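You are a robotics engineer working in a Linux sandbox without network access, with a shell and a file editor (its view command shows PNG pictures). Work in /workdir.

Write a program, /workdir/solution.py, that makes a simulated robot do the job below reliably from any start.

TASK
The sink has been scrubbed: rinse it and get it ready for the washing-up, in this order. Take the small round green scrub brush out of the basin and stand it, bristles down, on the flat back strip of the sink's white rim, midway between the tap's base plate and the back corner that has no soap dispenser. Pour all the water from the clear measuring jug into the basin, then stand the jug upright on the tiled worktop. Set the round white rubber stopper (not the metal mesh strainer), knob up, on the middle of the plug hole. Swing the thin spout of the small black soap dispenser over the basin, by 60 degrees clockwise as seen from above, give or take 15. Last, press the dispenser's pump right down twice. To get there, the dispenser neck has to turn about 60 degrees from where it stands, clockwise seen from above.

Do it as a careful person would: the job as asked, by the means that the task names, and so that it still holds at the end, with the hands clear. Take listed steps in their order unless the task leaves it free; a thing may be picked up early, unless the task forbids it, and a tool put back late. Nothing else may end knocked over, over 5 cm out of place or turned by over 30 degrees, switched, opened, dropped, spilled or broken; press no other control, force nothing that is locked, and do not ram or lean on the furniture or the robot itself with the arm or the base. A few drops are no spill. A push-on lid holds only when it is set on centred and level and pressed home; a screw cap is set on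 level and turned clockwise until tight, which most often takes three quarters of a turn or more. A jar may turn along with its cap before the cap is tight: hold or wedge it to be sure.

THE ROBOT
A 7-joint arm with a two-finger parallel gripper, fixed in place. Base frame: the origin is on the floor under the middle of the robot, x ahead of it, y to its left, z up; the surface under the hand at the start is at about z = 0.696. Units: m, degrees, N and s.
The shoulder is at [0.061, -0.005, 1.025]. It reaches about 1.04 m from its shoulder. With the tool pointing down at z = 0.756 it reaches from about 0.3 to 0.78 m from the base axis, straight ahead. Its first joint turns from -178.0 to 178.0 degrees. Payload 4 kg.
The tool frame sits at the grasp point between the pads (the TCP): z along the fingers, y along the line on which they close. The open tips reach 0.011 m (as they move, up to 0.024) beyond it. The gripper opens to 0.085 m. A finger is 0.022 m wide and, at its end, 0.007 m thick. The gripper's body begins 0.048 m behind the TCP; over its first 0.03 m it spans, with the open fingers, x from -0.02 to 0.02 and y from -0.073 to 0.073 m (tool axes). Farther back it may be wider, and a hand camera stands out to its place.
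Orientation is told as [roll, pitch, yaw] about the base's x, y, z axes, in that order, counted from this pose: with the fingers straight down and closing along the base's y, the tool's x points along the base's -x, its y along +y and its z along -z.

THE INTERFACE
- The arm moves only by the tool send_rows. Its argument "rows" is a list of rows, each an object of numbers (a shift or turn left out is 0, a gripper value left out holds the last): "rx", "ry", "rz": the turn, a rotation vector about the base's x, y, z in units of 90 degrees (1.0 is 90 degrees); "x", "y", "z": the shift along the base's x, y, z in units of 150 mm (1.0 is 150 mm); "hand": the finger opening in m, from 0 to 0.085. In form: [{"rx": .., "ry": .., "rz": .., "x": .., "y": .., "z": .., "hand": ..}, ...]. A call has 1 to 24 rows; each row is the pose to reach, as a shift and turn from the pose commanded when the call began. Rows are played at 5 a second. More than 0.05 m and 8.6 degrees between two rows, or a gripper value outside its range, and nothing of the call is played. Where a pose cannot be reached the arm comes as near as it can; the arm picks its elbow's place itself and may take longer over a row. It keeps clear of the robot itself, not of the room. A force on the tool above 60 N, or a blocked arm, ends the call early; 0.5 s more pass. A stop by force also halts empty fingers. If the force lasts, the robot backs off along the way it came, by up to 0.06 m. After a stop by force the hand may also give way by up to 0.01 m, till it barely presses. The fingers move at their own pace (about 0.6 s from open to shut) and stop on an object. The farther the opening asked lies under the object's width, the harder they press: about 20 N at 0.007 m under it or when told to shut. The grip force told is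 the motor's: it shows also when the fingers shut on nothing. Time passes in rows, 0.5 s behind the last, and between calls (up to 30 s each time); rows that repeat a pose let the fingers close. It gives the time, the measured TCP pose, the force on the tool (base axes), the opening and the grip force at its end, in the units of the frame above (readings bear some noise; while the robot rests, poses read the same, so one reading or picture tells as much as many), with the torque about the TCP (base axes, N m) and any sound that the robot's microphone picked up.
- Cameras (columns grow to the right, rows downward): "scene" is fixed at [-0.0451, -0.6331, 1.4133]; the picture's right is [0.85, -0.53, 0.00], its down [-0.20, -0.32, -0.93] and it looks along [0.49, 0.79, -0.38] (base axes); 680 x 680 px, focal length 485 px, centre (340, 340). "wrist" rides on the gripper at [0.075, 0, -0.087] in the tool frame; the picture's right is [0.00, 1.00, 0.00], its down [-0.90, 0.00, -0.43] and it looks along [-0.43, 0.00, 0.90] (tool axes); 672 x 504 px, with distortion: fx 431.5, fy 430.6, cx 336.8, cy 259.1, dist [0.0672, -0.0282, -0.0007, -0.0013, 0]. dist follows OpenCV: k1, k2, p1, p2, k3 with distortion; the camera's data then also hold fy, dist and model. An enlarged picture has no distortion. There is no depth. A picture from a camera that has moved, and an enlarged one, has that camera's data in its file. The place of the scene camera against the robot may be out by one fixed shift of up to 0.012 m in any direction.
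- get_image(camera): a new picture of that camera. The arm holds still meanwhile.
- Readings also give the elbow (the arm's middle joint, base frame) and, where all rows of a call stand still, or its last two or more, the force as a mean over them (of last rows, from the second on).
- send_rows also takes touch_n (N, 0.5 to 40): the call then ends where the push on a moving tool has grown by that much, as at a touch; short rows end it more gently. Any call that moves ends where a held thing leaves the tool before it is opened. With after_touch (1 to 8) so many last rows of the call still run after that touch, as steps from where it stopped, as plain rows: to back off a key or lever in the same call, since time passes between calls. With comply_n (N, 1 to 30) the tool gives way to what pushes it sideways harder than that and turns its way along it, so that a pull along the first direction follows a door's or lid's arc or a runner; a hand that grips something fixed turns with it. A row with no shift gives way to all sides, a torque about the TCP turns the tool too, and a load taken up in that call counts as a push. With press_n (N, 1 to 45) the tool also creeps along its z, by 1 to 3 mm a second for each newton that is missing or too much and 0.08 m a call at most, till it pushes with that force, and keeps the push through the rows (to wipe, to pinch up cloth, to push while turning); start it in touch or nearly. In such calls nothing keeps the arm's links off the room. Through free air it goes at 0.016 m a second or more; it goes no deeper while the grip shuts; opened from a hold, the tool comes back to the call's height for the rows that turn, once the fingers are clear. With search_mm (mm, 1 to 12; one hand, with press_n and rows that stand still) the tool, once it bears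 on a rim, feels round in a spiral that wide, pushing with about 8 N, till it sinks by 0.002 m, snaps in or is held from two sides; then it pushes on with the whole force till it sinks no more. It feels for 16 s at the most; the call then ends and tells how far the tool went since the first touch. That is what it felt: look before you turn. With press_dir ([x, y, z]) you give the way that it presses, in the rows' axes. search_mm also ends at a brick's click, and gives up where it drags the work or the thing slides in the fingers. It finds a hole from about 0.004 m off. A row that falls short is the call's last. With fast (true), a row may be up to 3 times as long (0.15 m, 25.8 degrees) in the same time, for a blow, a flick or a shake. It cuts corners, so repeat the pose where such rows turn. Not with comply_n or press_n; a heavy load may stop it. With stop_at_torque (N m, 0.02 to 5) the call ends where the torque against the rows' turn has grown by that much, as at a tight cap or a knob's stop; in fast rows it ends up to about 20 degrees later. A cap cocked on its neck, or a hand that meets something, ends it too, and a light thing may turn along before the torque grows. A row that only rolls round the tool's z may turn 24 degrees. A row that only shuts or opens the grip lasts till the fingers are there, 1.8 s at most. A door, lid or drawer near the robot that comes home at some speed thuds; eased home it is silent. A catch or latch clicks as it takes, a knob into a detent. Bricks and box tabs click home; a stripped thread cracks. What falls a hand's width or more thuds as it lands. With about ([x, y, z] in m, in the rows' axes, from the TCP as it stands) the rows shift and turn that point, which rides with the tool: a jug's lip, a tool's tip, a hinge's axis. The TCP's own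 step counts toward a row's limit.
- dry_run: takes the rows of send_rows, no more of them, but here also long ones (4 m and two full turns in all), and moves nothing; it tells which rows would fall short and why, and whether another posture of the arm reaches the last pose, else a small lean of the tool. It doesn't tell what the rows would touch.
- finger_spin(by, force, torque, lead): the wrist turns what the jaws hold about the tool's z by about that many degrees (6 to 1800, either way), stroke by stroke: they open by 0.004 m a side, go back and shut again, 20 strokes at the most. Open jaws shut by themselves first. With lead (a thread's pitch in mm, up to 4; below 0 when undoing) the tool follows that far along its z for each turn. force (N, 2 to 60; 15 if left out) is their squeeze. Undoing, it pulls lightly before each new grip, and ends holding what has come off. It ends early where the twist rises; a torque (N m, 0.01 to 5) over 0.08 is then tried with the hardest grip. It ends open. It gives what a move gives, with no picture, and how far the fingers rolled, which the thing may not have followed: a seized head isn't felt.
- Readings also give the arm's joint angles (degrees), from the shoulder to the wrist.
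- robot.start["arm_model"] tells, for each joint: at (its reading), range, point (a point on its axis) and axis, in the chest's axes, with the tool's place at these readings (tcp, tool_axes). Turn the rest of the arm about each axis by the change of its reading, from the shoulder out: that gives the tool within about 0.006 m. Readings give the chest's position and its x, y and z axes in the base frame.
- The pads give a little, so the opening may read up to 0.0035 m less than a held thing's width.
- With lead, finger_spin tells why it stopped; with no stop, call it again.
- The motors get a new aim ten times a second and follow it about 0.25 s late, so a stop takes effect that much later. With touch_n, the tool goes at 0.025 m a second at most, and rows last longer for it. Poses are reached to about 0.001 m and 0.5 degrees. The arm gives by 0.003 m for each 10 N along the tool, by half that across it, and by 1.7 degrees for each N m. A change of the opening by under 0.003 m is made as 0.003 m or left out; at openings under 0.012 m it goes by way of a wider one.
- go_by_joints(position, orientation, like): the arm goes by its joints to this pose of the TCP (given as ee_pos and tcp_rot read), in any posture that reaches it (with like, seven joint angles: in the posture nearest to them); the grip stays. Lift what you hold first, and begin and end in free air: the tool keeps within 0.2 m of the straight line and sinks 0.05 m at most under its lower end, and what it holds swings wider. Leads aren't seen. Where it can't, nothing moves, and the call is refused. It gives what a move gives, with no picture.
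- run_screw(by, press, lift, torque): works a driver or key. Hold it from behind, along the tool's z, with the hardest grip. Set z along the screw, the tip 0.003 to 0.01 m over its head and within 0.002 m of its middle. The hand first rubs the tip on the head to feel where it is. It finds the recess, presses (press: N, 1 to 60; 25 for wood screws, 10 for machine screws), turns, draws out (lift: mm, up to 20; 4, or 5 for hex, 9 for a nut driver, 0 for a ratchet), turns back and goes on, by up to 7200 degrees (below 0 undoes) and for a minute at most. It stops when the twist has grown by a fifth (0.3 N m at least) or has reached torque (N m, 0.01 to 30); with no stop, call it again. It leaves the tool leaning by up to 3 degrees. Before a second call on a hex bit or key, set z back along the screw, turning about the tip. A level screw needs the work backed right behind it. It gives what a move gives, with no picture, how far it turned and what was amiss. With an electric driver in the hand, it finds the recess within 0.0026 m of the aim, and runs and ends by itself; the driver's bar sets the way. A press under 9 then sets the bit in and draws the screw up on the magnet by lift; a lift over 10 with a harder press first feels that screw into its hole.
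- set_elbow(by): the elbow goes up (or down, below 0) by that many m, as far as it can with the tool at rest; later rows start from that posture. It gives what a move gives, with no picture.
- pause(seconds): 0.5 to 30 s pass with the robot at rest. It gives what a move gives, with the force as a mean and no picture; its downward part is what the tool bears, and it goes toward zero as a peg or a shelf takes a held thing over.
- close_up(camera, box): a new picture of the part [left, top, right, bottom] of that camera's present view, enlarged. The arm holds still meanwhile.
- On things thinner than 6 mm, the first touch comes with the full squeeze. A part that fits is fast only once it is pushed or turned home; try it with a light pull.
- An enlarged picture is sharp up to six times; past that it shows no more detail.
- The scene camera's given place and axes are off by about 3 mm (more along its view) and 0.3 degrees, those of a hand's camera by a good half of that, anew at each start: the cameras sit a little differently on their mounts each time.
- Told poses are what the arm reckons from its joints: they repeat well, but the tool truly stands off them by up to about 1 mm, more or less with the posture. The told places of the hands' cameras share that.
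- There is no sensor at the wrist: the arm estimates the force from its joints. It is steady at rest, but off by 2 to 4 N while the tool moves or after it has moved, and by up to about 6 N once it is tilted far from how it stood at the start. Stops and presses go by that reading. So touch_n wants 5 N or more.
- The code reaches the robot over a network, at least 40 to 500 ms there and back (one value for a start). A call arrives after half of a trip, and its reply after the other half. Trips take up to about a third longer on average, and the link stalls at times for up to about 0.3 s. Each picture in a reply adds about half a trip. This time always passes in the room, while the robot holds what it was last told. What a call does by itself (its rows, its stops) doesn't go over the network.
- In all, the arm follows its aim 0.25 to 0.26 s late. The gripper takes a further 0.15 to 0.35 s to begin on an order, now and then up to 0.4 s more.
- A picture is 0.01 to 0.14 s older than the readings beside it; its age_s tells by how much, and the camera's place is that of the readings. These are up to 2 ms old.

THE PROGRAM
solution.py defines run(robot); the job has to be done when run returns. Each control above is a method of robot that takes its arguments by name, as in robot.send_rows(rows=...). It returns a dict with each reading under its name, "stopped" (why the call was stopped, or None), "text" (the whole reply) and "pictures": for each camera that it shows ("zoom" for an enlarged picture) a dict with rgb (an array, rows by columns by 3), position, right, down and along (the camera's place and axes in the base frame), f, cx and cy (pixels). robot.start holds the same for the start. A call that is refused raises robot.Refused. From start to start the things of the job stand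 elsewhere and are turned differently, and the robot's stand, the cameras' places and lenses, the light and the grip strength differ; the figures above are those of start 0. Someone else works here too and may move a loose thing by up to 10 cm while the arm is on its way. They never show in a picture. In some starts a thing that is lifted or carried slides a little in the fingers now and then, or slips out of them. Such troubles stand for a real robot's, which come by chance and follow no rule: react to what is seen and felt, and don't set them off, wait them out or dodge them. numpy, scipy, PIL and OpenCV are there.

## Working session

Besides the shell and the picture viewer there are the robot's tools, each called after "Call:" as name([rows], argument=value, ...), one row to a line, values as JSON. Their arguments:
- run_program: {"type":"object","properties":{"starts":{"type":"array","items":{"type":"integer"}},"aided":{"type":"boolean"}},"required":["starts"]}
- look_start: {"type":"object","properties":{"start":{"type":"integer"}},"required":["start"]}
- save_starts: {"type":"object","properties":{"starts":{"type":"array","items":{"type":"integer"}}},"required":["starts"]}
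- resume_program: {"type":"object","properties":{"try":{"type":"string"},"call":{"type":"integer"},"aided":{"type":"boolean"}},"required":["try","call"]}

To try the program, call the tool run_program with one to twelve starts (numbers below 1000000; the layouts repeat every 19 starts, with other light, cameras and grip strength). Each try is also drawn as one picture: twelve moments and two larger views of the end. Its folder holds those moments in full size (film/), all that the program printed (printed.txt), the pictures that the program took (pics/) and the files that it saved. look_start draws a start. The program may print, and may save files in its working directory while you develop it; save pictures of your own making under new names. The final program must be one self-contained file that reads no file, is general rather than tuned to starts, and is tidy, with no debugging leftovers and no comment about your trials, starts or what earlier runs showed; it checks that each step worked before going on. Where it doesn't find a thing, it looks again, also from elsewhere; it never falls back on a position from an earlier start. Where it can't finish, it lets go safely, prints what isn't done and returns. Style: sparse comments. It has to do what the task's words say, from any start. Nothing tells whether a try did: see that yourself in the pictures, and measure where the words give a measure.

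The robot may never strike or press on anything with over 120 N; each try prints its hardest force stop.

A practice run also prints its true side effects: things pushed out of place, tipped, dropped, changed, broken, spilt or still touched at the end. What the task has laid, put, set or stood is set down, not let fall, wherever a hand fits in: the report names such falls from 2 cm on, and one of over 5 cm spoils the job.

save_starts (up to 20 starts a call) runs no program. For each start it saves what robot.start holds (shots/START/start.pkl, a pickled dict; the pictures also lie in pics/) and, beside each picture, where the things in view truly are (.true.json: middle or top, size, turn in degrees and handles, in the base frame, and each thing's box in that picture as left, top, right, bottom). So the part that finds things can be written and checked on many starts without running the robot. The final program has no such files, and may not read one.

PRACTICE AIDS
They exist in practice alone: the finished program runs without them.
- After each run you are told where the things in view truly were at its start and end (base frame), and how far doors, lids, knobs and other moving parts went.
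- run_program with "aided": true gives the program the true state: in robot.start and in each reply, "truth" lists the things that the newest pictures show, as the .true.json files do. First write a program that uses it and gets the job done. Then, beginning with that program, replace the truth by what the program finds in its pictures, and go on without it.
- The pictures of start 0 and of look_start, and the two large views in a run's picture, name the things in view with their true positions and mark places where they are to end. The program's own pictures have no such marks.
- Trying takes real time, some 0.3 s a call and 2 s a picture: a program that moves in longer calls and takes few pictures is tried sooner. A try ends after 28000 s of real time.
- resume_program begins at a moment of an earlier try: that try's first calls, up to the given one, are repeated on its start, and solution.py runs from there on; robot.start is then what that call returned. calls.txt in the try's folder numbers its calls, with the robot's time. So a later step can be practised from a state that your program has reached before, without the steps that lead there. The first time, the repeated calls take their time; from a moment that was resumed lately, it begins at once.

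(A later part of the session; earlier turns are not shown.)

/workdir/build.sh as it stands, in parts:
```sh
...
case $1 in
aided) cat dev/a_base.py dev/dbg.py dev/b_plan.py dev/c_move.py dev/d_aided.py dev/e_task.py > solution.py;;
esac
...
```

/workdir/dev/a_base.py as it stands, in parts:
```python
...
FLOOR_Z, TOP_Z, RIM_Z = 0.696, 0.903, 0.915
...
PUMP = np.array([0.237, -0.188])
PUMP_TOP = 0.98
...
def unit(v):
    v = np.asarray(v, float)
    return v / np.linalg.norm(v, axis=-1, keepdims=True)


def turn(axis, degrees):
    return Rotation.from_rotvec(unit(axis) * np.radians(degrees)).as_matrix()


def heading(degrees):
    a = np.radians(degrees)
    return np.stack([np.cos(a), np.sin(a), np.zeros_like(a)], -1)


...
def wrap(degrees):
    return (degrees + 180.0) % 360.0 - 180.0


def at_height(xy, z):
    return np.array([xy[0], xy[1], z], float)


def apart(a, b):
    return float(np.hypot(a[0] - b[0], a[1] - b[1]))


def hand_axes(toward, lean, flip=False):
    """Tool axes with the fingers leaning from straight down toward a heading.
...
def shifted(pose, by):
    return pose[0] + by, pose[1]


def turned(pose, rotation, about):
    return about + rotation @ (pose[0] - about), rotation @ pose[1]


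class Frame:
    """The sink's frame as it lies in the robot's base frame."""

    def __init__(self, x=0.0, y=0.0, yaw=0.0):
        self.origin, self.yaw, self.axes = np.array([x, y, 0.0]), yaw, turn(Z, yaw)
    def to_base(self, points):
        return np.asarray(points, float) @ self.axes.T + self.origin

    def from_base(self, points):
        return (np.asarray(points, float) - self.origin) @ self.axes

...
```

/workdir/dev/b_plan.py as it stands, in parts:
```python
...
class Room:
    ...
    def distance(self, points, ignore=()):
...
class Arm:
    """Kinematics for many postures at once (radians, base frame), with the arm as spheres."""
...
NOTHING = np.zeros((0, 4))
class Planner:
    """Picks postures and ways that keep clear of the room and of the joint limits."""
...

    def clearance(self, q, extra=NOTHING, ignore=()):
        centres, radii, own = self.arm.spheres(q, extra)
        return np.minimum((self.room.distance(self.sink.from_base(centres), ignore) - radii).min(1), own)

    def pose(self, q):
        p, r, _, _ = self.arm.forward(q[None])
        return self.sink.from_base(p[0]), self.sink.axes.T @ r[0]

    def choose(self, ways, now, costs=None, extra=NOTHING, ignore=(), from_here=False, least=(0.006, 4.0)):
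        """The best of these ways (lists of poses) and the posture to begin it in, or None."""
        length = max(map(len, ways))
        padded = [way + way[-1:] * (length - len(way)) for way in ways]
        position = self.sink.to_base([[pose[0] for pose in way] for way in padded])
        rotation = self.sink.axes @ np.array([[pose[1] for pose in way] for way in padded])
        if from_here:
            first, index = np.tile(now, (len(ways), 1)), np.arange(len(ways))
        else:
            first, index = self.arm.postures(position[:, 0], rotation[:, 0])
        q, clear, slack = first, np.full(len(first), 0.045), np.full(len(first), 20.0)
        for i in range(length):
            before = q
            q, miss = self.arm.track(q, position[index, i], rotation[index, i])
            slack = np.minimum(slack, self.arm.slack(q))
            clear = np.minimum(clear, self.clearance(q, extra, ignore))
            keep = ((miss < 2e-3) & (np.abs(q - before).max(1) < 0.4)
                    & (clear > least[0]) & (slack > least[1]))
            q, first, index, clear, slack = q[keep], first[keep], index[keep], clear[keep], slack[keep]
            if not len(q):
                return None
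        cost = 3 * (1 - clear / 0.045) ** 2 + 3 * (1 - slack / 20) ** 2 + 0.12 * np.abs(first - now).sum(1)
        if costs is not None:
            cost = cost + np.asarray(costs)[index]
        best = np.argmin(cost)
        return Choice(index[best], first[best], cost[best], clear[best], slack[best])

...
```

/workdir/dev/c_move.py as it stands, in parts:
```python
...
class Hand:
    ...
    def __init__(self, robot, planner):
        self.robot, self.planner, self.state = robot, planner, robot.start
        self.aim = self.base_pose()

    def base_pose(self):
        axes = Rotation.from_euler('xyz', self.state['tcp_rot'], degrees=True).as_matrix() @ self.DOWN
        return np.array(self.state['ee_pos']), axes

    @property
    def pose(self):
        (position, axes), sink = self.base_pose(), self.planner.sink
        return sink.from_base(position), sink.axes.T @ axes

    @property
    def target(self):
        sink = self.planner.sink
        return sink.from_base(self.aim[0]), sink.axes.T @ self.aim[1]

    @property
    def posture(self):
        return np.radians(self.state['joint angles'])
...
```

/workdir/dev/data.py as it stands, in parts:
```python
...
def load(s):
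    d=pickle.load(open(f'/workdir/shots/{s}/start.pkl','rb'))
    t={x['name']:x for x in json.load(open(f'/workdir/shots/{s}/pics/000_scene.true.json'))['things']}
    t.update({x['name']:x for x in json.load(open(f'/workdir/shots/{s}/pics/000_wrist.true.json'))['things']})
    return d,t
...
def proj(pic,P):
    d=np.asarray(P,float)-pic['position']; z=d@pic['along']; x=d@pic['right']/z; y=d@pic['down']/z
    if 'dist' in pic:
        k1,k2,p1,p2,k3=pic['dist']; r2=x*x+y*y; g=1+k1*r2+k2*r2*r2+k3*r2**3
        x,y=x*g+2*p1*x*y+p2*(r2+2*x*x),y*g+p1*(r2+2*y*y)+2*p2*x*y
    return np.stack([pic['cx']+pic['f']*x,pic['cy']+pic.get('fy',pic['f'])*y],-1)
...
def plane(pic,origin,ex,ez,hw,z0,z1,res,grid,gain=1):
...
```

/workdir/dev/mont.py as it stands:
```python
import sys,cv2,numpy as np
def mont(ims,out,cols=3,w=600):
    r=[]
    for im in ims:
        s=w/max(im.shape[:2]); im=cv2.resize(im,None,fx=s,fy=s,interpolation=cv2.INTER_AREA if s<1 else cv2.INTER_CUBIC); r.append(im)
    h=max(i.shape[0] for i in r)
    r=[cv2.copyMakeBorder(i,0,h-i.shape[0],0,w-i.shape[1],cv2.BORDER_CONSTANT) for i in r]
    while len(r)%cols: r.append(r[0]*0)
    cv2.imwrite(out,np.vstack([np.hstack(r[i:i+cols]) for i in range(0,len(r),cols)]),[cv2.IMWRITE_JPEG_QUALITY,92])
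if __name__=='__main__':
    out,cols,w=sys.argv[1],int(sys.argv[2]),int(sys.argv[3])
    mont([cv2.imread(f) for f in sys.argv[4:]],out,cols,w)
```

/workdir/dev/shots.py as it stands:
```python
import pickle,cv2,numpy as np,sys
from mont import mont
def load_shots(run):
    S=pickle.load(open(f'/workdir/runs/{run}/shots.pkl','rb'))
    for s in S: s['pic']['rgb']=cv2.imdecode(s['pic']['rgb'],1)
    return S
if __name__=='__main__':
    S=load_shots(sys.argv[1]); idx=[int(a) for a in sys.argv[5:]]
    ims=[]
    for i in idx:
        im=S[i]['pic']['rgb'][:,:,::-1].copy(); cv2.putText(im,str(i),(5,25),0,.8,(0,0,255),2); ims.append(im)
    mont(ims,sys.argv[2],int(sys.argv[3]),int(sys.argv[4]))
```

```bash
cd /workdir
cat dev/t2.py; cat > dev/t3.py <<'E'
import sys,time,pickle
exec(open('a_base.py').read()); exec(open('b_plan.py').read())
from data import load
def rim_hold(jug, phi, lean, flip):
    c, yaw = jug
    axes = hand_axes(yaw + phi + (90 if phi >= 0 else -90), lean, flip)
    return (at_height(c + (0.080 if phi == 0 else 0.057) * heading(yaw + phi), 1.02), axes)
def jug_spheres(jug, hold):
    centre, yaw = jug
    body = np.array([at_height(centre, TOP_Z + 0.045), at_height(centre, TOP_Z + 0.105),
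                     at_height(centre - 0.05 * heading(yaw), TOP_Z + 0.13), at_height(centre + 0.085 * heading(yaw), TOP_Z + 0.055)])
    return np.column_stack([(body - hold[0]) @ hold[1], (0.058, 0.066, 0.026, .025)])
def tipping(phi,lean,flip,toward,lip,low):
    c=at_height(lip,0)-.0725*heading(toward); jug=(c,toward+180)
    hold=rim_hold(jug,phi,lean,flip); sph=jug_spheres(jug,hold)
    up=shifted(hold,.06*Z); mouth=at_height(lip,1.107)
    return [shifted(turned(up,turn(np.cross(Z,heading(toward)),a),mouth),(low-mouth[2])*min(a/70,1)**1.5*Z) for a in range(0,111,10)],sph
room=None
for s in map(int,sys.argv[1:]):
    st,t=load(s); pl=Planner(st); pl.sink=Frame(*t['plug hole']['top'][:2],t['white sink']['yaw']+90)
    pl.room.things.update(pump=(PUMP - (0.02, 0.025), 0.055, PUMP_TOP),brush=((.249,.244),.035,.97))
    sh=pl.sink.from_base(pl.arm.shoulder); print('start',s,sh.round(2),pl.sink.yaw); t0=time.time()
    heads=[-180,-150,-135,-120,-105,-90,-75,-60,60,75,90,105,120,135,150]
    print('            ',' '.join('%4d'%h for h in heads))
    for phi,lean in [(0,0)]+[(p,l) for p in (50,90,-50,-90) for l in (0,20,38)]:
        row=[]
        for h in heads:
            best=9.9
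            for flip in (False,True):
                ways=[];costs=[]
                for lip in ((-.06,.17),(-.06,.1),(.02,.18),(-.07,-.06),(-.06,-.13),(-.08,0.02)):
                    for low,c in ((.95,0),(1.0,.2),(1.05,.6)):
                        w,sph=tipping(phi,lean,flip,h,np.array(lip)-.02*heading(h)[:2],low)
                        P=np.array([p for p,_ in w]);A=np.array([r for _,r in w]); S=np.vstack([sph,Arm.HAND])
                        if (pl.room.distance(P[:,None]+S[:,:3]@A.transpose(0,2,1))-S[:,3]).min()>.02: ways.append(w);costs.append(c)
                if ways:
                    ch=pl.choose(ways,np.zeros(7),costs,least=(.015,7))
                    if ch: best=min(best,ch.cost-.12*np.abs(ch.posture).sum())
            row.append(best)
        print('%4d %4d   '%(phi,lean),' '.join('%4.1f'%b if b<9 else '   .' for b in row),flush=True)
    print(time.time()-t0)
E
cd dev; (OMP_NUM_THREADS=1 python3 t3.py 0 > /tmp/o1 &  OMP_NUM_THREADS=1 python3 t3.py 11 > /tmp/o2; wait); cat /tmp/o1 /tmp/o2; python3 - <<'E'
exec(open('a_base.py').read())
from data import load
for s in range(19):
    st,t=load(s); f=Frame(*t['plug hole']['top'][:2],t['white sink']['yaw']+90); j=t.get('measuring jug')
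    print(s,f.from_base([.061,0,0])[:2].round(2),f.yaw,j and (f.from_base(j['centre'])[:2].round(2),round(wrap(j['yaw']-f.yaw))),end=' | ')
E
```

```text
exec(open('solution.py').read())
import sys; sys.path.insert(0,'dev'); import data
class R: pass
job=None
for s in range(19):
    d,t=data.load(s); d['truth']=list(t.values()); r=R(); r.start=d
    job=Job(r); job.eyes.find_sink(); jug=true_jug(job.planner.sink)
    job.things['brush']=((.249,.244),.033,.97)
    t0=time.time(); plan=job.plan_pour(jug)
    if plan is None: print(s,'none',time.time()-t0); continue
    ch,g,pour=plan
    print(s,'%.1fs'%(time.time()-t0),'cost %.2f cl %.3f sl %.0f'%(ch.cost,ch.clearance,ch.slack),'open',g[1],'lean',round(np.degrees(np.arccos(-g[5][1][2,2]))),g[0],pour[0],round(pour[1]),pour[2],'toward',round(wrap(jug[1]+180+pour[1])))
start 0 [-0.47 -0.03  1.02] 0.0
             -180 -150 -135 -120 -105  -90  -75  -60   60   75   90  105  120  135  150
   0    0       .    .    .  1.7    .    .    .  2.2    .    .    .    .  1.4    .    .
  50    0       .    .    .    .  0.4  0.3  0.6  0.6    .    .    .    .    .    .  0.4
  50   20       .    .    .    .    .  0.6  1.2    .    .    .  0.9  0.9    .    .    .
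  50   38       .    .    .    .    .    .    .    .    .    .  1.0    .    .    .    .
  90    0       .    .    .  0.9  0.7  0.6  0.6  0.7    .    .    .    .    .  1.7  0.9
  90   20       .    .    .    .  0.1  0.0  0.2  0.2    .    .    .    .    .    .    .
  90   38       .    .    .    .  0.7  0.3  0.5  0.4    .    .    .    .    .    .    .
 -50    0       .  0.2    .  1.1    .    .    .    .  1.1  0.9  0.4  1.2    .    .    .
 -50   20       .    .    .    .  1.9  1.0    .  2.4    .    .  1.2    .    .    .    .
 -50   38       .    .    .    .    .  0.9    .  0.2    .    .    .    .    .    .    .
 -90    0       .    .    .    .    .    .    .    .    .  0.8  0.8    .    .    .    .
 -90   20       .    .    .    .    .    .    .    .  0.4  0.4  0.6  0.8    .    .    .
 -90   38       .    .    .    .    .    .    .    .  0.6  0.7  0.5  0.6  1.6    .    .
11.388862371444702
start 11 [-0.49  0.11  1.02] -45.0
             -180 -150 -135 -120 -105  -90  -75  -60   60   75   90  105  120  135  150
   0    0       .    .  1.0  0.8    .    .    .    .  2.2  1.8    .  1.4  2.0    .    .
  50    0       .    .  1.1  0.2  0.3  0.5  0.7    .    .    .    .    .    .    .  1.0
  50   20       .    .    .  1.3  0.9  0.4    .    .  0.7    .  1.6    .    .    .    .
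  50   38       .    .    .    .    .    .    .    .  0.2    .  0.2    .    .    .    .
  90    0       .    .  1.3  0.6  0.6  0.6  0.7  1.7    .    .    .    .    .  1.2  0.7
  90   20       .    .    .  0.0  0.0  0.0  0.2  1.7    .    .    .    .    .    .    .
  90   38       .    .    .  0.4  0.0  0.0  0.4  2.1    .    .    .    .    .    .    .
 -50    0       .  0.6  0.9  1.2    .    .    .    .  0.6  0.6  0.3  0.3    .    .    .
 -50   20       .    .    .  0.8  0.3  0.9    .    .    .  0.6  0.8    .    .    .    .
 -50   38       .    .    .    .  0.6  0.2    .    .    .    .    .    .    .    .    .
 -90    0     1.0    .  1.0    .    .    .    .    .  0.7  0.5  0.6  1.2    .    .    .
 -90   20       .    .    .    .    .    .    .    .  0.2  0.0  0.0  0.3    .    .    .
 -90   38       .    .    .    .    .    .    .    .  0.4  0.0  0.0  0.8    .    .    .
16.55536460876465
0 [-0.47 -0.03] 0.0 (array([-0.29,  0.64]), 21) | 1 [-0.47 -0.08] 0.0 (array([-0.28,  0.63]), -109) | 2 [-0.52 -0.03] 0.0 (array([-0.27,  0.5 ]), 94) | 3 [-0.47  0.02] 0.0 (array([-0.29,  0.53]), 41) | 4 [-0.52  0.02] 0.0 (array([-0.28,  0.6 ]), 11) | 5 [-0.47  0.02] 0.0 (array([-0.25,  0.55]), 28) | 6 [-0.47 -0.03] 0.0 (array([-0.26,  0.58]), 160) | 7 [-0.47  0.02] 0.0 (array([-0.31,  0.58]), 174) | 8 [-0.47 -0.08] 0.0 (array([-0.28,  0.57]), 12) | 9 [-0.47 -0.08] 0.0 (array([-0.31,  0.68]), -106) | 10 [-0.47 -0.03] 0.0 (array([-0.26,  0.54]), -151) | 11 [-0.49  0.11] -45.0 (array([-0.26,  0.54]), 37) | 12 [-0.52 -0.08] 0.0 (array([-0.28,  0.52]), -2) | 13 [-0.52  0.02] 0.0 (array([-0.27,  0.62]), -112) | 14 [-0.47 -0.03] 0.0 (array([-0.29,  0.69]), -116) | 15 [-0.47 -0.03] 0.0 (array([-0.29,  0.52]), -10) | 16 [-0.47 -0.08] 0.0 (array([-0.27,  0.54]), -83) | 17 [-0.49  0.21] -45.0 (array([-0.29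,  0.68]), -89) | 18 [-0.47 -0.08] 0.0 (array([-0.25,  0.6 ]), -165) | 
```

```bash
cd /workdir && awk '/##### spout/,/##### press/' runs/005_start11/printed.txt | grep -v "hop off" | tail -14 | sed -E "s/ +/ /g; s/\['mean force[^']*'\]//; s/ T \[[^]]*\]//" | cut -c1-200; cd dev; python3 - <<'E'
from shots import *
from data import *
exec(open('a_base.py').read())
S=load_shots('005_start11')
f=Frame(*S[0]['sink'])
for i in range(24,31): print(i,S[i]['truth'].get('dispenser neck',{}).get('now'),f.from_base(S[i]['truth']['soap pump']['centre']).round(3),f.from_base(S[i]['truth']['soap pump']['handles'][0]).round(3))
ims=[]
for i,a in ((24,240),(25,240),(26,240),(28,201.6),(27,201.6)):
    o=f.to_base([.237,-.188,0])+.03*f.axes@heading(a); ims.append(plane(S[i]['pic'],o,f.axes@heading(a),Z,.07,.90,1.0,.00025,.01))
o=f.to_base([.2,-.22,.968])
ims.append(plane(S[24]['pic'],o,f.axes@X,f.axes@Y,.07,-.05,.05,.00025,.01))
mont(ims,'../my/a.jpg',3,560)
E
```

```text
 t 187.9 [ 0.2332 -0.2451 1.0346] z [ 0.57 -0. -0.82] q [ -73 54 19 34 -38 66 -137] F [1.3 1.7 0.7] gap 0.0 26.5 
shot 26 wrist
 t 191.2 [ 0.2331 -0.2456 0.9743] z [ 0.57 -0. -0.82] q [ -73 54 15 44 -37 57 -133] F [2.1 2.1 1.2] gap 0.0 26.7 
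 t 196.7 [ 0.1891 -0.2141 0.9747] z [ 0.57 -0. -0.82] q [ -72 45 13 62 -38 48 -127] F [ 2.1 0.1 -0.5] gap 0.0 26.8 
 t 198.8 [ 0.1826 -0.201 0.9741] z [ 0.57 -0. -0.82] q [ -71 44 13 66 -38 46 -126] F [ 1.6 -0.1 0.8] gap 0.0 27.3 
shot 27 wrist
 t 200.3 [ 0.1827 -0.2124 1.0344] z [ 0.57 -0. -0.82] q [ -71 42 16 57 -36 56 -131] F [ 0.8 2.3 -1.7] gap 0.0 26.5 
 t 202.2 [ 0.183 -0.2123 1.0343] z [ 0.57 -0. -0.82] q [ -71 42 16 57 -36 56 -131] F [ 0.8 2.4 -1.3] gap 0.0852 0.1 
choice (np.int64(0), array([-65., 39., 19., 46., -20., 73., 19.]), np.float64(0.44), np.float64(0.045), 20)
 t 207.1 [ 0.1688 -0.1933 1.0681] z [ 0.49 -0.03 -0.87] q [-68 41 17 51 -28 65 -56] F [2.3 1.6 0.6] gap 0.0852 0.1 
 t 211.7 [ 0.1482 -0.1827 1.1051] z [ 0.41 -0.11 -0.91] q [-66 39 17 46 -18 73 18] F [ 1.1 1.3 -1.5] gap 0.0852 0.1 
shot 28 wrist
spout (array([ 0.2369, -0.1874, 0.979 ]), 201.6) {'name': 'dispenser neck', 'centre': [0.363, -0.726, 0.942], 'moves': 'turns', 'axis': [0.0, 0.0, 1.0], 'pivot': [0.363, -0.726, 0.915], 'now': 21.6, '
##### press
24 None [ 0.233 -0.19   0.961] [ 0.237 -0.187  0.979]
25 60.0 [ 0.233 -0.19   0.961] [ 0.237 -0.187  0.979]
26 60.0 [ 0.233 -0.19   0.961] [ 0.237 -0.187  0.979]
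27 22.3 [ 0.233 -0.187  0.961] [ 0.237 -0.187  0.979]
28 21.6 [ 0.232 -0.187  0.961] [ 0.237 -0.187  0.979]
29 21.6 [ 0.232 -0.187  0.95 ] [ 0.237 -0.187  0.968]
30 21.6 [ 0.232 -0.187  0.95 ] [ 0.237 -0.187  0.968]
```

View /workdir/my/a.jpg

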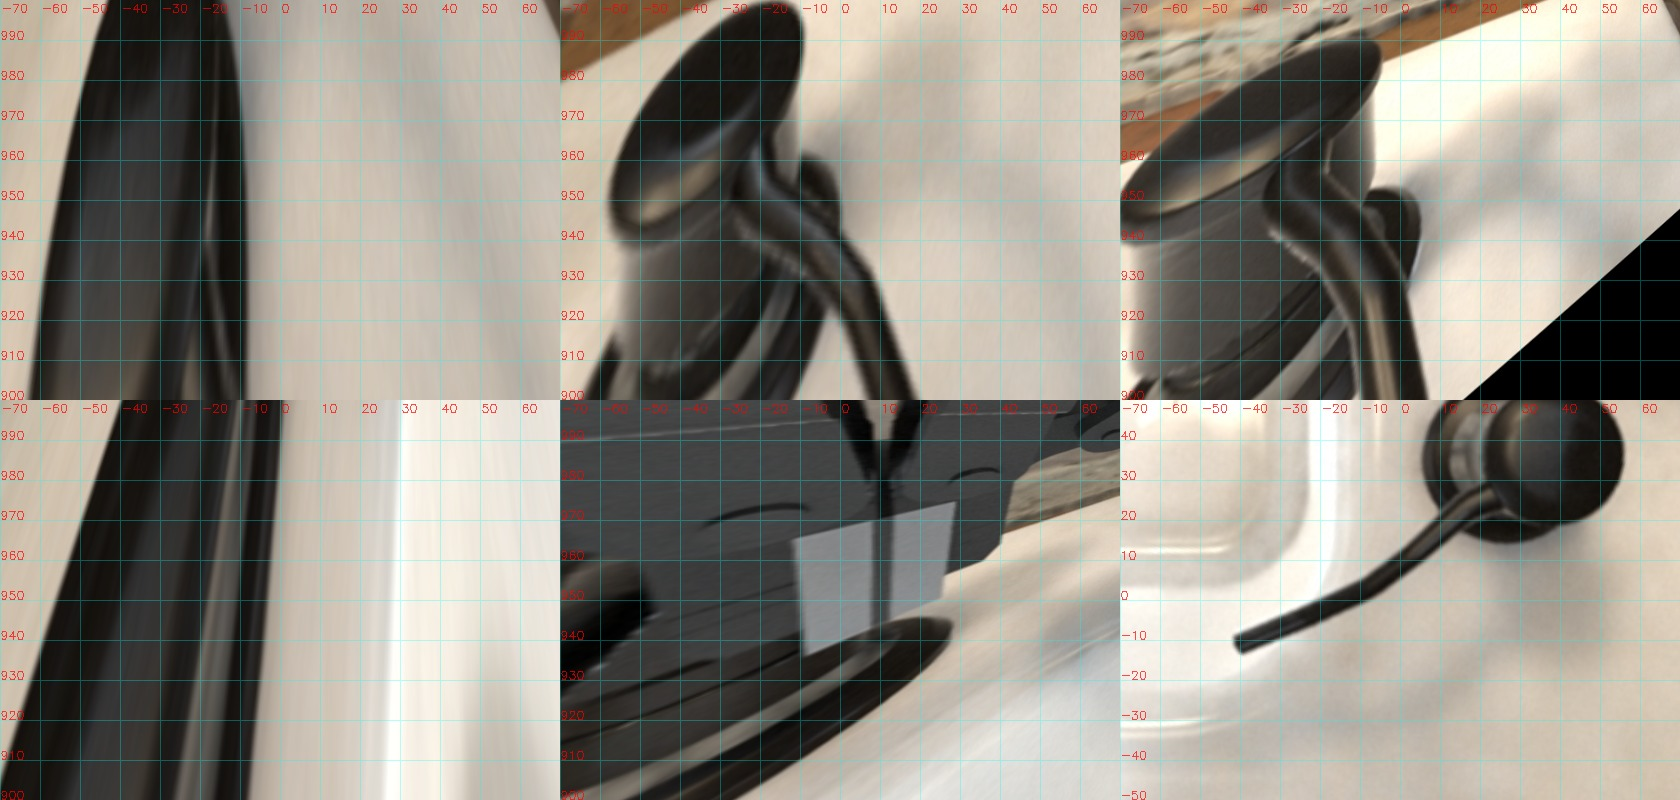

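```bash
cd /workdir/dev && cat > t4.py <<'E'
from shots import *
from data import *
exec(open('a_base.py').read())
S=load_shots('005_start11')
f=Frame(*S[0]['sink'])
views=[(24,0),(25,0),(26,0),(28,38.4)]
D={}
for i,_ in views:
    g=S[i]['pic']['rgb'].max(2); m=(g<95).astype(np.uint8)
    sd=cv2.distanceTransform(1-m,cv2.DIST_L2,5)-cv2.distanceTransform(m,cv2.DIST_L2,5); D[i]=cv2.GaussianBlur(sd,(0,0),1)
rs=np.array([.03,.04,.05,.06,.07,.08,.087])
def pts(p,d): return f.to_base(np.array([.237,-.1875,0])+rs[:,None]*heading(p[0]-d)+p[1:,None]*Z)
def cost(p):
    c=0
    for i,d in views:
        uv=proj(S[i]['pic'],pts(p,d))-.5; ok=(uv[:,1]>0)
        c+=ndimage.map_coordinates(D[i],uv[:,::-1].T,order=1,mode='nearest')[ok].clip(-6).sum()
    return c
for a in (205,210,215):
    r=optimize.minimize(cost,np.r_[a,np.full(7,.96)],method='Powell',options=dict(direc=np.diag([1]+[.002]*7))); print(r.fun,r.x.round(4))
ims=[]
for i,d in views:
    im=S[i]['pic']['rgb'][:,:,::-1].copy(); uv=proj(S[i]['pic'],pts(r.x,d))
    c=proj(S[i]['pic'],f.to_base([.215,-.2,.96])).astype(int); k=4; h=110 if i!=26 else 200
    im=cv2.resize(im,None,fx=k,fy=k,interpolation=cv2.INTER_CUBIC)
    for u in uv: cv2.circle(im,tuple((u*k).astype(int)),4,(0,0,255),-1)
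    for rad,z in((.016,.977),(.024,.917),(.014,.945)):
        for u in proj(S[i]['pic'],f.to_base(np.array([.237,-.1875,z])+rad*heading(np.arange(0,360,10.)))): cv2.circle(im,tuple((u*k).astype(int)),2,(0,255,0),-1)
    ims.append(im[max(0,(c[1]-h)*k):(c[1]+h)*k,(c[0]-h)*k:(c[0]+h)*k])
mont(ims,'../my/a.jpg',4,440)
E
python3 t4.py
```

```text
-77.74794 [211.3728   0.9565   0.9622   0.9605   0.9862   0.9825   0.9733   0.9664]
-77.94844 [211.2964   0.9565   0.9624   0.9605   0.9863   0.983    0.9736   0.9667]
-77.899864 [211.3152   0.9565   0.9623   0.9605   0.9863   0.9823   0.9735   0.9667]
```

View /workdir/my/a.jpg

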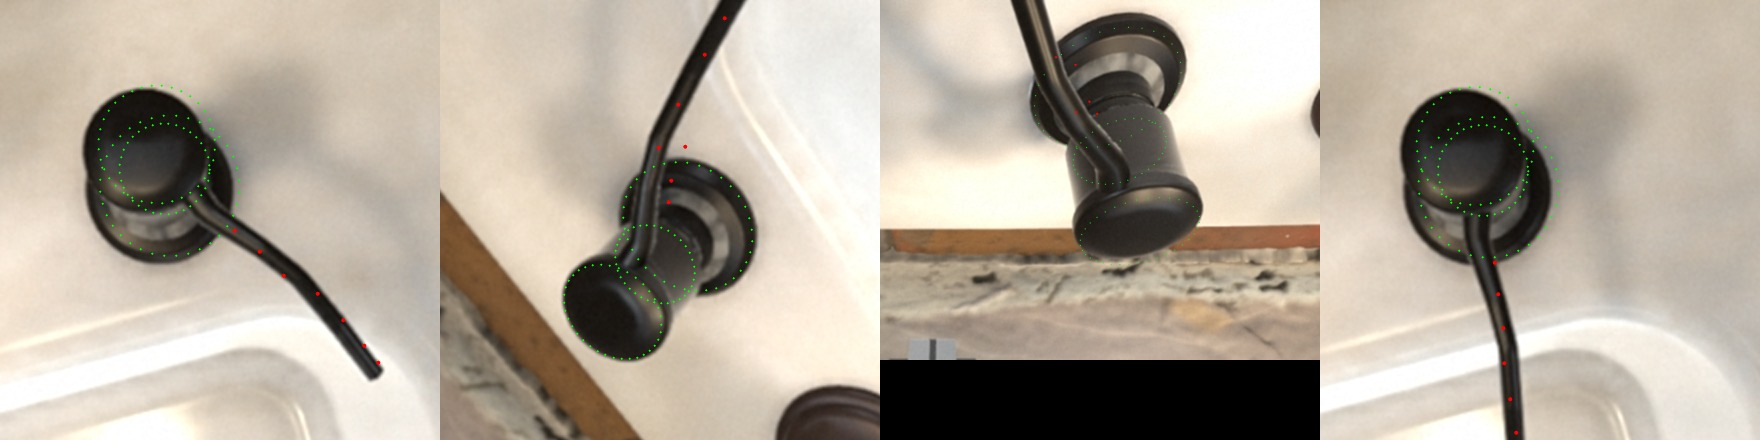

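```bash
cd /workdir
python3 - <<'E'
import re
s=open('dev/a_base.py').read()
s=s.replace('''def turn(axis, degrees):
    return Rotation.from_rotvec(unit(axis) * np.radians(degrees)).as_matrix()
''','''def turn(axis, degrees):
    x, y, z = unit(axis)
    skew = np.array([[0, -z, y], [z, 0, -x], [-y, x, 0]])
    angle = np.radians(degrees)[..., None, None]
    return np.eye(3) + np.sin(angle) * skew + (1 - np.cos(angle)) * (skew @ skew)
''')
s=s.replace('''def turned(pose, rotation, about):
    return about + rotation @ (pose[0] - about), rotation @ pose[1]
''','''def turned(pose, rotation, about):
    return about + rotation @ (pose[0] - about), rotation @ pose[1]


def swept(pose, axis, angles, about, shifts):
    """A pose turned about a point by each of the angles, and shifted as well."""
    return list(zip(*shifted(turned(pose, turn(axis, angles), about), shifts)))
''')
open('dev/a_base.py','w').write(s)
s=open('dev/b_plan.py').read()
s=s.replace('''    def choose(self, ways, now, costs=None, extra=NOTHING, ignore=(), from_here=False, least=(0.006, 4.0)):
        """The best of these ways (lists of poses) and the posture to begin it in, or None."""
        length = max(map(len, ways))
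''','''    def choose(self, ways, now, costs=None, extra=NOTHING, ignore=(), least=(0.006, 4.0),
               from_here=False, backward=False):
        """The best of these ways (lists of poses) and the posture to begin it in, or None.

        A way whose end is the hard part is searched faster backward.
        """
        if not ways:
            return None
        ways = [way[::-1] if backward else way for way in ways]
        length = max(map(len, ways))
''')
s=s.replace('''        cost = 3 * (1 - clear''','''        first = q if backward else first
        cost = 3 * (1 - clear''')
open('dev/b_plan.py','w').write(s)
E
cat > dev/e_jug.py <<'E'


# ---------------------------------------------------------------- ways with the jug

JUG_RIM_Z = 1.047
JUG_RADIUS = 0.059
JUG_LIP = 0.0725
JUG_LIFT = 0.055
POUR_TILTS = np.arange(0, 111, 10)

Jug = namedtuple("Jug", "centre yaw")
Hold = namedtuple("Hold", "side lean flip")
Pour = namedtuple("Pour", "lip swing low")


def jug_grip(jug, hold):
    """The tool's pose on the jug's wall, so many degrees round from the handle (0: wall and handle)."""
    place = jug.centre + (0.057 if hold.side else 0.08) * heading(jug.yaw + hold.side)
    return (at_height(place, JUG_RIM_Z - (0.025 if hold.lean else 0.031)),
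            hand_axes(jug.yaw + hold.side + np.copysign(90, hold.lean), abs(hold.lean), hold.flip))


def jug_spheres(jug, grip):
    """Spheres round a standing jug, in the axes of the tool pose that holds it."""
    parts = np.array([(0, 0.045, 0.058), (0, 0.105, 0.066), (-0.05, 0.13, 0.026), (0.08, 0.055, 0.025)])
    centres = at_height(jug.centre, TOP_Z) + parts[:, :1] * heading(jug.yaw) + parts[:, 1:2] * Z
    return np.column_stack([(centres - grip[0]) @ grip[1], parts[:, 2]])


def jug_approach(grip):
    return [shifted(grip, rise * Z) for rise in (0.125, 0.06, 0.0)]


def jug_carry(jug, grip, to, swing):
    """Tool poses from the lifted jug to above another place, turning it on the way."""
    count = int(np.ceil(max(abs(swing) / 10, apart(to, jug.centre) / 0.05, 1)))
    share = np.linspace(0, 1, count + 1)
    return swept(shifted(grip, JUG_LIFT * Z), Z, swing * share, at_height(jug.centre, 0),
                 share[:, None] * at_height(to[:2] - jug.centre[:2], 0))


def pouring(jug, grip, pour):
    """Tool poses that carry the lifted jug to the basin, and those that then tip it about its lip."""
    spout = heading(jug.yaw + 180 + pour.swing)
    lip = at_height(pour.lip, JUG_RIM_Z + JUG_LIFT)
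    carry = jug_carry(jug, grip, lip - JUG_LIP * spout, pour.swing)
    sink = (pour.low - lip[2]) * np.minimum(POUR_TILTS / 70, 1) ** 1.5
    return carry, swept(carry[-1], np.cross(Z, spout), POUR_TILTS, lip, sink[:, None] * Z)


def pour_options(jug, side):
    """(cost, pour) for the ways of pouring that suit a hold on this side."""
    options = []
    for toward in (-135, -120, -105, -90, -75, 75, 90, 105, 120):
        lips = ((-0.06, 0.17), (-0.06, 0.09)) + (((0.02, 0.18),) if toward < 0 else ((-0.07, -0.08),))
        for lip in lips if side * toward < 0 or abs(side) < 60 else ():
            for swing in wrap(toward - jug.yaw - 180) + np.array([-360, 0, 360]):
                for cost, low in ((0.0, 0.95), (0.2, 1.0), (0.7, 1.05)) if abs(swing) < 250 else ():
                    options.append((cost + abs(swing) / 400 + 0.4 * (lip[1] < 0),
                                    Pour(lip - 0.02 * heading(toward)[:2], swing, low)))
    return options


def fitting_pours(planner, jug, grip, side):
    """Costs, pours and ways for which the jug and the hand keep clear of the room."""
    spheres = np.vstack([jug_spheres(jug, grip), Arm.HAND])
    costs, pours, ways = [], [], []
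    for cost, pour in pour_options(jug, side):
        carry, tip = pouring(jug, grip, pour)
        way = carry + tip[1:]
        position, axes = map(np.array, zip(*way))
        centres = position[:, None] + spheres[:, :3] @ axes.transpose(0, 2, 1)
        near = planner.room.distance(centres, ('jug',)) - spheres[:, 3]
        if near[:len(carry)].min() > 0.003 and near[len(carry):].min() > 0.02:
            costs.append(cost)
            pours.append(pour)
            ways.append(way)
    return costs, pours, ways


def plan_pour(planner, jug, now):
    """The best hold that the jug can be emptied with, as (choice, hold), or None."""
    kinds = [(0.0, 0, 0)] + [(cost + lean / 100, sign * side, sign * lean) for sign in (1, -1)
                             for cost, side in ((0.1, 50), (0.2, 70), (0.5, 90)) for lean in (0, 20, 36)]
    best = None
    for cost, side, lean in sorted(kinds):
        if best and best[0].cost < cost + 0.9:
            break
        for flip in (False, True):
            hold = Hold(side, lean, flip)
            grip = jug_grip(jug, hold)
            approach = jug_approach(grip)
            if planner.choose([approach], now, ignore=('jug',)):
                costs, _, ways = fitting_pours(planner, jug, grip, side)
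                choice = planner.choose([approach + way for way in ways], now, np.add(costs, cost), ignore=('jug',),
                                        least=(0.018, 8.0), backward=True)
                if choice and (best is None or choice.cost < best[0].cost):
                    best = choice, hold
    return best
E
cat > dev/t2.py <<'E'
import sys,time
for f in ('a_base','b_plan','e_jug'): exec(open(f+'.py').read())
from data import load
rng=np.random.default_rng(int(sys.argv[1]))
for s in range(int(sys.argv[1])%2,19,2):
    st,t=load(s); pl=Planner(st); pl.sink=Frame(*t['plug hole']['top'][:2],t['white sink']['yaw']+90)
    pl.room.things.update(pump=(PUMP - (0.03, 0.02), 0.06, .99),brush=((.249,.244),.035,.97))
    j=t['measuring jug']; yaw=j['yaw']-pl.sink.yaw; jug=Jug(pl.sink.from_base(j['centre'])-.014*heading(yaw),yaw)
    now=np.radians(st['joint angles'])
    t0=time.time(); plan=plan_pour(pl,jug,now)
    if plan is None: print(s,'none',time.time()-t0); continue
    ch,hold=plan; grip=jug_grip(jug,hold)
    costs,pours,ways=fitting_pours(pl,jug,grip,hold.side)
    out=[]
    for d in (0,):
        c2=pl.choose([jug_approach(grip)+w for w in ways],ch.posture,costs,ignore=('jug',),from_here=True)
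        out.append(c2 and ('%.3f %.0f'%(c2.clearance,c2.slack),pours[c2.index].lip.round(2),round(pours[c2.index].swing),pours[c2.index].low,round(wrap(yaw+180+pours[c2.index].swing))))
    print(s,'%.1fs'%(time.time()-t0),'cost %.2f cl %.3f sl %.0f'%(ch.cost,ch.clearance,ch.slack),tuple(hold),out,flush=True)
E
cd dev; export OMP_NUM_THREADS=1; (python3 t2.py 0 > /tmp/o1 & python3 t2.py 1 > /tmp/o2; wait); cat /tmp/o1 /tmp/o2
```

```text
0 none 0.09791207313537598
2 0.7s cost 2.30 cl 0.045 sl 11 (90, 0, False) [('0.045 11', array([-0.06,  0.19]), -4, 1.05, -90)]
4 none 0.34365224838256836
6 0.9s cost 2.27 cl 0.039 sl 9 (-50, -36, True) [('0.039 9', array([-0.06,  0.19]), -70, 1.0, -90)]
8 none 0.050787925720214844
10 3.4s cost 1.49 cl 0.044 sl 20 (90, 20, True) [('0.044 20', array([-0.07,  0.11]), -104, 1.0, -75)]
12 none 0.056369781494140625
14 1.2s cost 2.61 cl 0.037 sl 15 (90, 36, False) [('0.040 15', array([-0.07,  0.11]), -139, 1.0, -75)]
16 2.0s cost 2.30 cl 0.018 sl 12 (-70, -20, False) [('0.019 12', array([-0.05,  0.07]), 8, 0.95, 105)]
18 0.6s cost 2.21 cl 0.030 sl 15 (90, 36, True) [('0.032 15', array([-0.07,  0.11]), -90, 1.0, -75)]
1 1.2s cost 2.54 cl 0.044 sl 11 (90, 36, True) [('0.044 11', array([-0.07,  0.11]), -146, 1.0, -75)]
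3 0.8s cost 2.94 cl 0.045 sl 9 (90, 0, True) [('0.045 9', array([-0.06,  0.19]), 49, 1.05, -90)]
5 none 0.4587836265563965
7 1.4s cost 1.34 cl 0.039 sl 20 (-50, -36, True) [('0.039 20', array([-0.06,  0.19]), -84, 1.0, -90)]
9 1.1s cost 3.14 cl 0.045 sl 11 (90, 36, False) [('0.045 11', array([-0.07,  0.11]), -149, 1.0, -75)]
11 0.7s cost 1.08 cl 0.042 sl 14 (50, 0, True) [('0.042 14', array([-0.05,  0.11]), 23, 1.0, -120)]
13 2.8s cost 2.03 cl 0.045 sl 14 (70, 20, False) [('0.045 14', array([-0.06,  0.11]), -158, 1.0, -90)]
15 1.3s cost 2.08 cl 0.036 sl 10 (-50, 0, False) [('0.027 10', array([-0.05,  0.19]), 70, 1.05, -120)]
17 6.8s cost 1.78 cl 0.037 sl 17 (0, 0, True) [('0.037 17', array([-0.05,  0.18]), -226, 1.0, -135)]
```

```bash
cd /workdir && python3 - <<'E'
s=open('dev/e_jug.py').read()
s=s.replace('''def jug_approach(grip):
    return [shifted(grip, rise * Z) for rise in (0.125, 0.06, 0.0)]
''','''def jug_approach(planner, grip):
    """Poses down to the jug's wall; far out, the first ones lean to stay within reach."""
    away = grip[0] - planner.arm.hand_length * grip[1][:, 2] - planner.shoulder
    lean = np.clip(250 * (np.linalg.norm(away + 0.11 * Z) - 0.7), 0, 24)
    share = np.array([1, 0.6, 0.25, 0])
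    return swept(grip, np.cross(away, Z), lean * share, grip[0], np.outer(0.05 + 0.06 * share, Z)) + [grip]
''')
s=s.replace("jug_approach(grip)","jug_approach(planner, grip)")
open('dev/e_jug.py','w').write(s)
s=open('dev/b_plan.py').read()
s=s.replace('''    def clearance(self, q''','''    @property
    def shoulder(self):
        return self.sink.from_base(self.arm.shoulder)

    def clearance(self, q''')
open('dev/b_plan.py','w').write(s)
E
sed -i 's/jug_approach(grip)/jug_approach(pl,grip)/' dev/t2.py
cat > dev/t5.py <<'E'
import sys,time
for f in ('a_base','b_plan','e_jug'): exec(open(f+'.py').read())
from data import load
for s in map(int,sys.argv[1:]):
    st,t=load(s); pl=Planner(st); pl.sink=Frame(*t['plug hole']['top'][:2],t['white sink']['yaw']+90)
    pl.room.things.update(pump=(PUMP - (0.03, 0.02), 0.06, .99),brush=((.249,.244),.035,.97))
    now=np.radians(st['joint angles']); row=[]
    for yaw in range(0,360,30):
        plan=plan_pour(pl,Jug(np.array([-.27,.535,.9]),yaw),now)
        row.append('%4.1f'%(plan[0].cost-.12*np.abs(plan[0].posture-now).sum()) if plan else '   .')
    print('%2d'%s,pl.shoulder.round(2)[:2],' '.join(row),flush=True)
E
cd dev; export OMP_NUM_THREADS=1; (python3 t2.py 0 > /tmp/o1 & python3 t2.py 1 > /tmp/o2; wait); cat /tmp/o1 /tmp/o2;  (python3 t5.py 0 1 2 3 > /tmp/o1 & python3 t5.py 4 12 11 17 > /tmp/o2; wait); cat /tmp/o1 /tmp/o2
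```

```text
0 none 0.12456297874450684
2 0.9s cost 1.05 cl 0.044 sl 18 (50, 0, True) [('0.044 18', array([-0.05,  0.19]), -19, 1.0, -105)]
4 1.2s cost 1.80 cl 0.033 sl 16 (-50, 0, False) [('0.033 16', array([-0.06, -0.1 ]), -86, 1.0, 105)]
6 0.8s cost 1.14 cl 0.038 sl 16 (50, 0, True) [('0.038 16', array([-0.06,  0.19]), -70, 1.0, -90)]
8 none 0.2159440517425537
10 4.8s cost 1.50 cl 0.044 sl 20 (90, 20, True) [('0.044 20', array([-0.07,  0.11]), -104, 1.0, -75)]
12 0.7s cost 1.99 cl 0.026 sl 15 (-70, 0, True) [('0.025 16', array([-0.06, -0.1 ]), -58, 1.0, 120)]
14 2.2s cost 2.19 cl 0.045 sl 13 (70, 20, False) [('0.045 13', array([-0.06,  0.11]), -154, 1.0, -90)]
16 4.5s cost 1.99 cl 0.042 sl 20 (90, 20, False) [('0.044 20', array([-0.07,  0.11]), -172, 1.0, -75)]
18 1.0s cost 1.54 cl 0.042 sl 20 (90, 20, True) [('0.044 20', array([-0.07,  0.11]), -90, 1.0, -75)]
1 2.0s cost 2.49 cl 0.028 sl 14 (70, 20, False) [('0.028 16', array([-0.07,  0.11]), -146, 1.0, -75)]
3 2.0s cost 1.31 cl 0.038 sl 15 (50, 0, True) [('0.038 15', array([-0.06,  0.19]), 49, 1.0, -90)]
5 2.4s cost 1.43 cl 0.045 sl 13 (50, 0, True) [('0.044 13', array([-0.05,  0.19]), 47, 1.0, -105)]
7 1.3s cost 1.13 cl 0.038 sl 15 (50, 0, True) [('0.038 15', array([-0.06,  0.19]), -84, 1.0, -90)]
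9 1.3s cost 2.89 cl 0.044 sl 11 (90, 36, True) [('0.044 11', array([-0.07,  0.11]), -149, 1.0, -75)]
11 1.3s cost 0.86 cl 0.042 sl 17 (50, 0, True) [('0.042 17', array([-0.05,  0.11]), 23, 1.0, -120)]
13 6.2s cost 2.03 cl 0.045 sl 14 (70, 20, False) [('0.045 14', array([-0.06,  0.11]), -158, 1.0, -90)]
15 3.5s cost 1.66 cl 0.036 sl 13 (-50, 0, False) [('0.027 13', array([-0.05,  0.19]), 70, 1.05, -120)]
17 8.1s cost 1.78 cl 0.037 sl 17 (0, 0, True) [('0.037 17', array([-0.05,  0.18]), -226, 1.0, -135)]
 0 [-0.47 -0.03]  1.3  0.9  1.6  0.9  0.5  1.1  0.9  1.0  1.2  1.3  1.4  1.3
 1 [-0.47 -0.08]  2.4    .    .  2.3  1.5  0.8  0.6  0.8  0.9  1.3  1.3  1.3
 2 [-0.52 -0.03]  1.2  1.8  2.0  1.1  0.5  1.0  1.1  1.2  1.2  1.1  1.1  1.2
 3 [-0.47  0.02]  0.7  0.6  0.5  0.7  0.7  0.7  0.7  0.8  0.9  1.3  1.3  0.7
 4 [-0.52  0.02]  1.5  1.2  0.6  0.4  0.9  0.6  0.6  0.7  1.0  1.4  1.1  0.8
12 [-0.52 -0.08]  2.0  3.4    .    .  1.7  1.3  0.8  0.9  1.3  1.4  1.2  1.3
11 [-0.49  0.11]  0.5  0.5  0.3  0.4  0.5  0.6  0.9  1.0  1.1  1.0  0.6  0.6
17 [-0.49  0.21]  0.5  0.4  0.4  0.5  0.5  0.6  0.7  0.7  1.0  1.2  0.6  0.5
```

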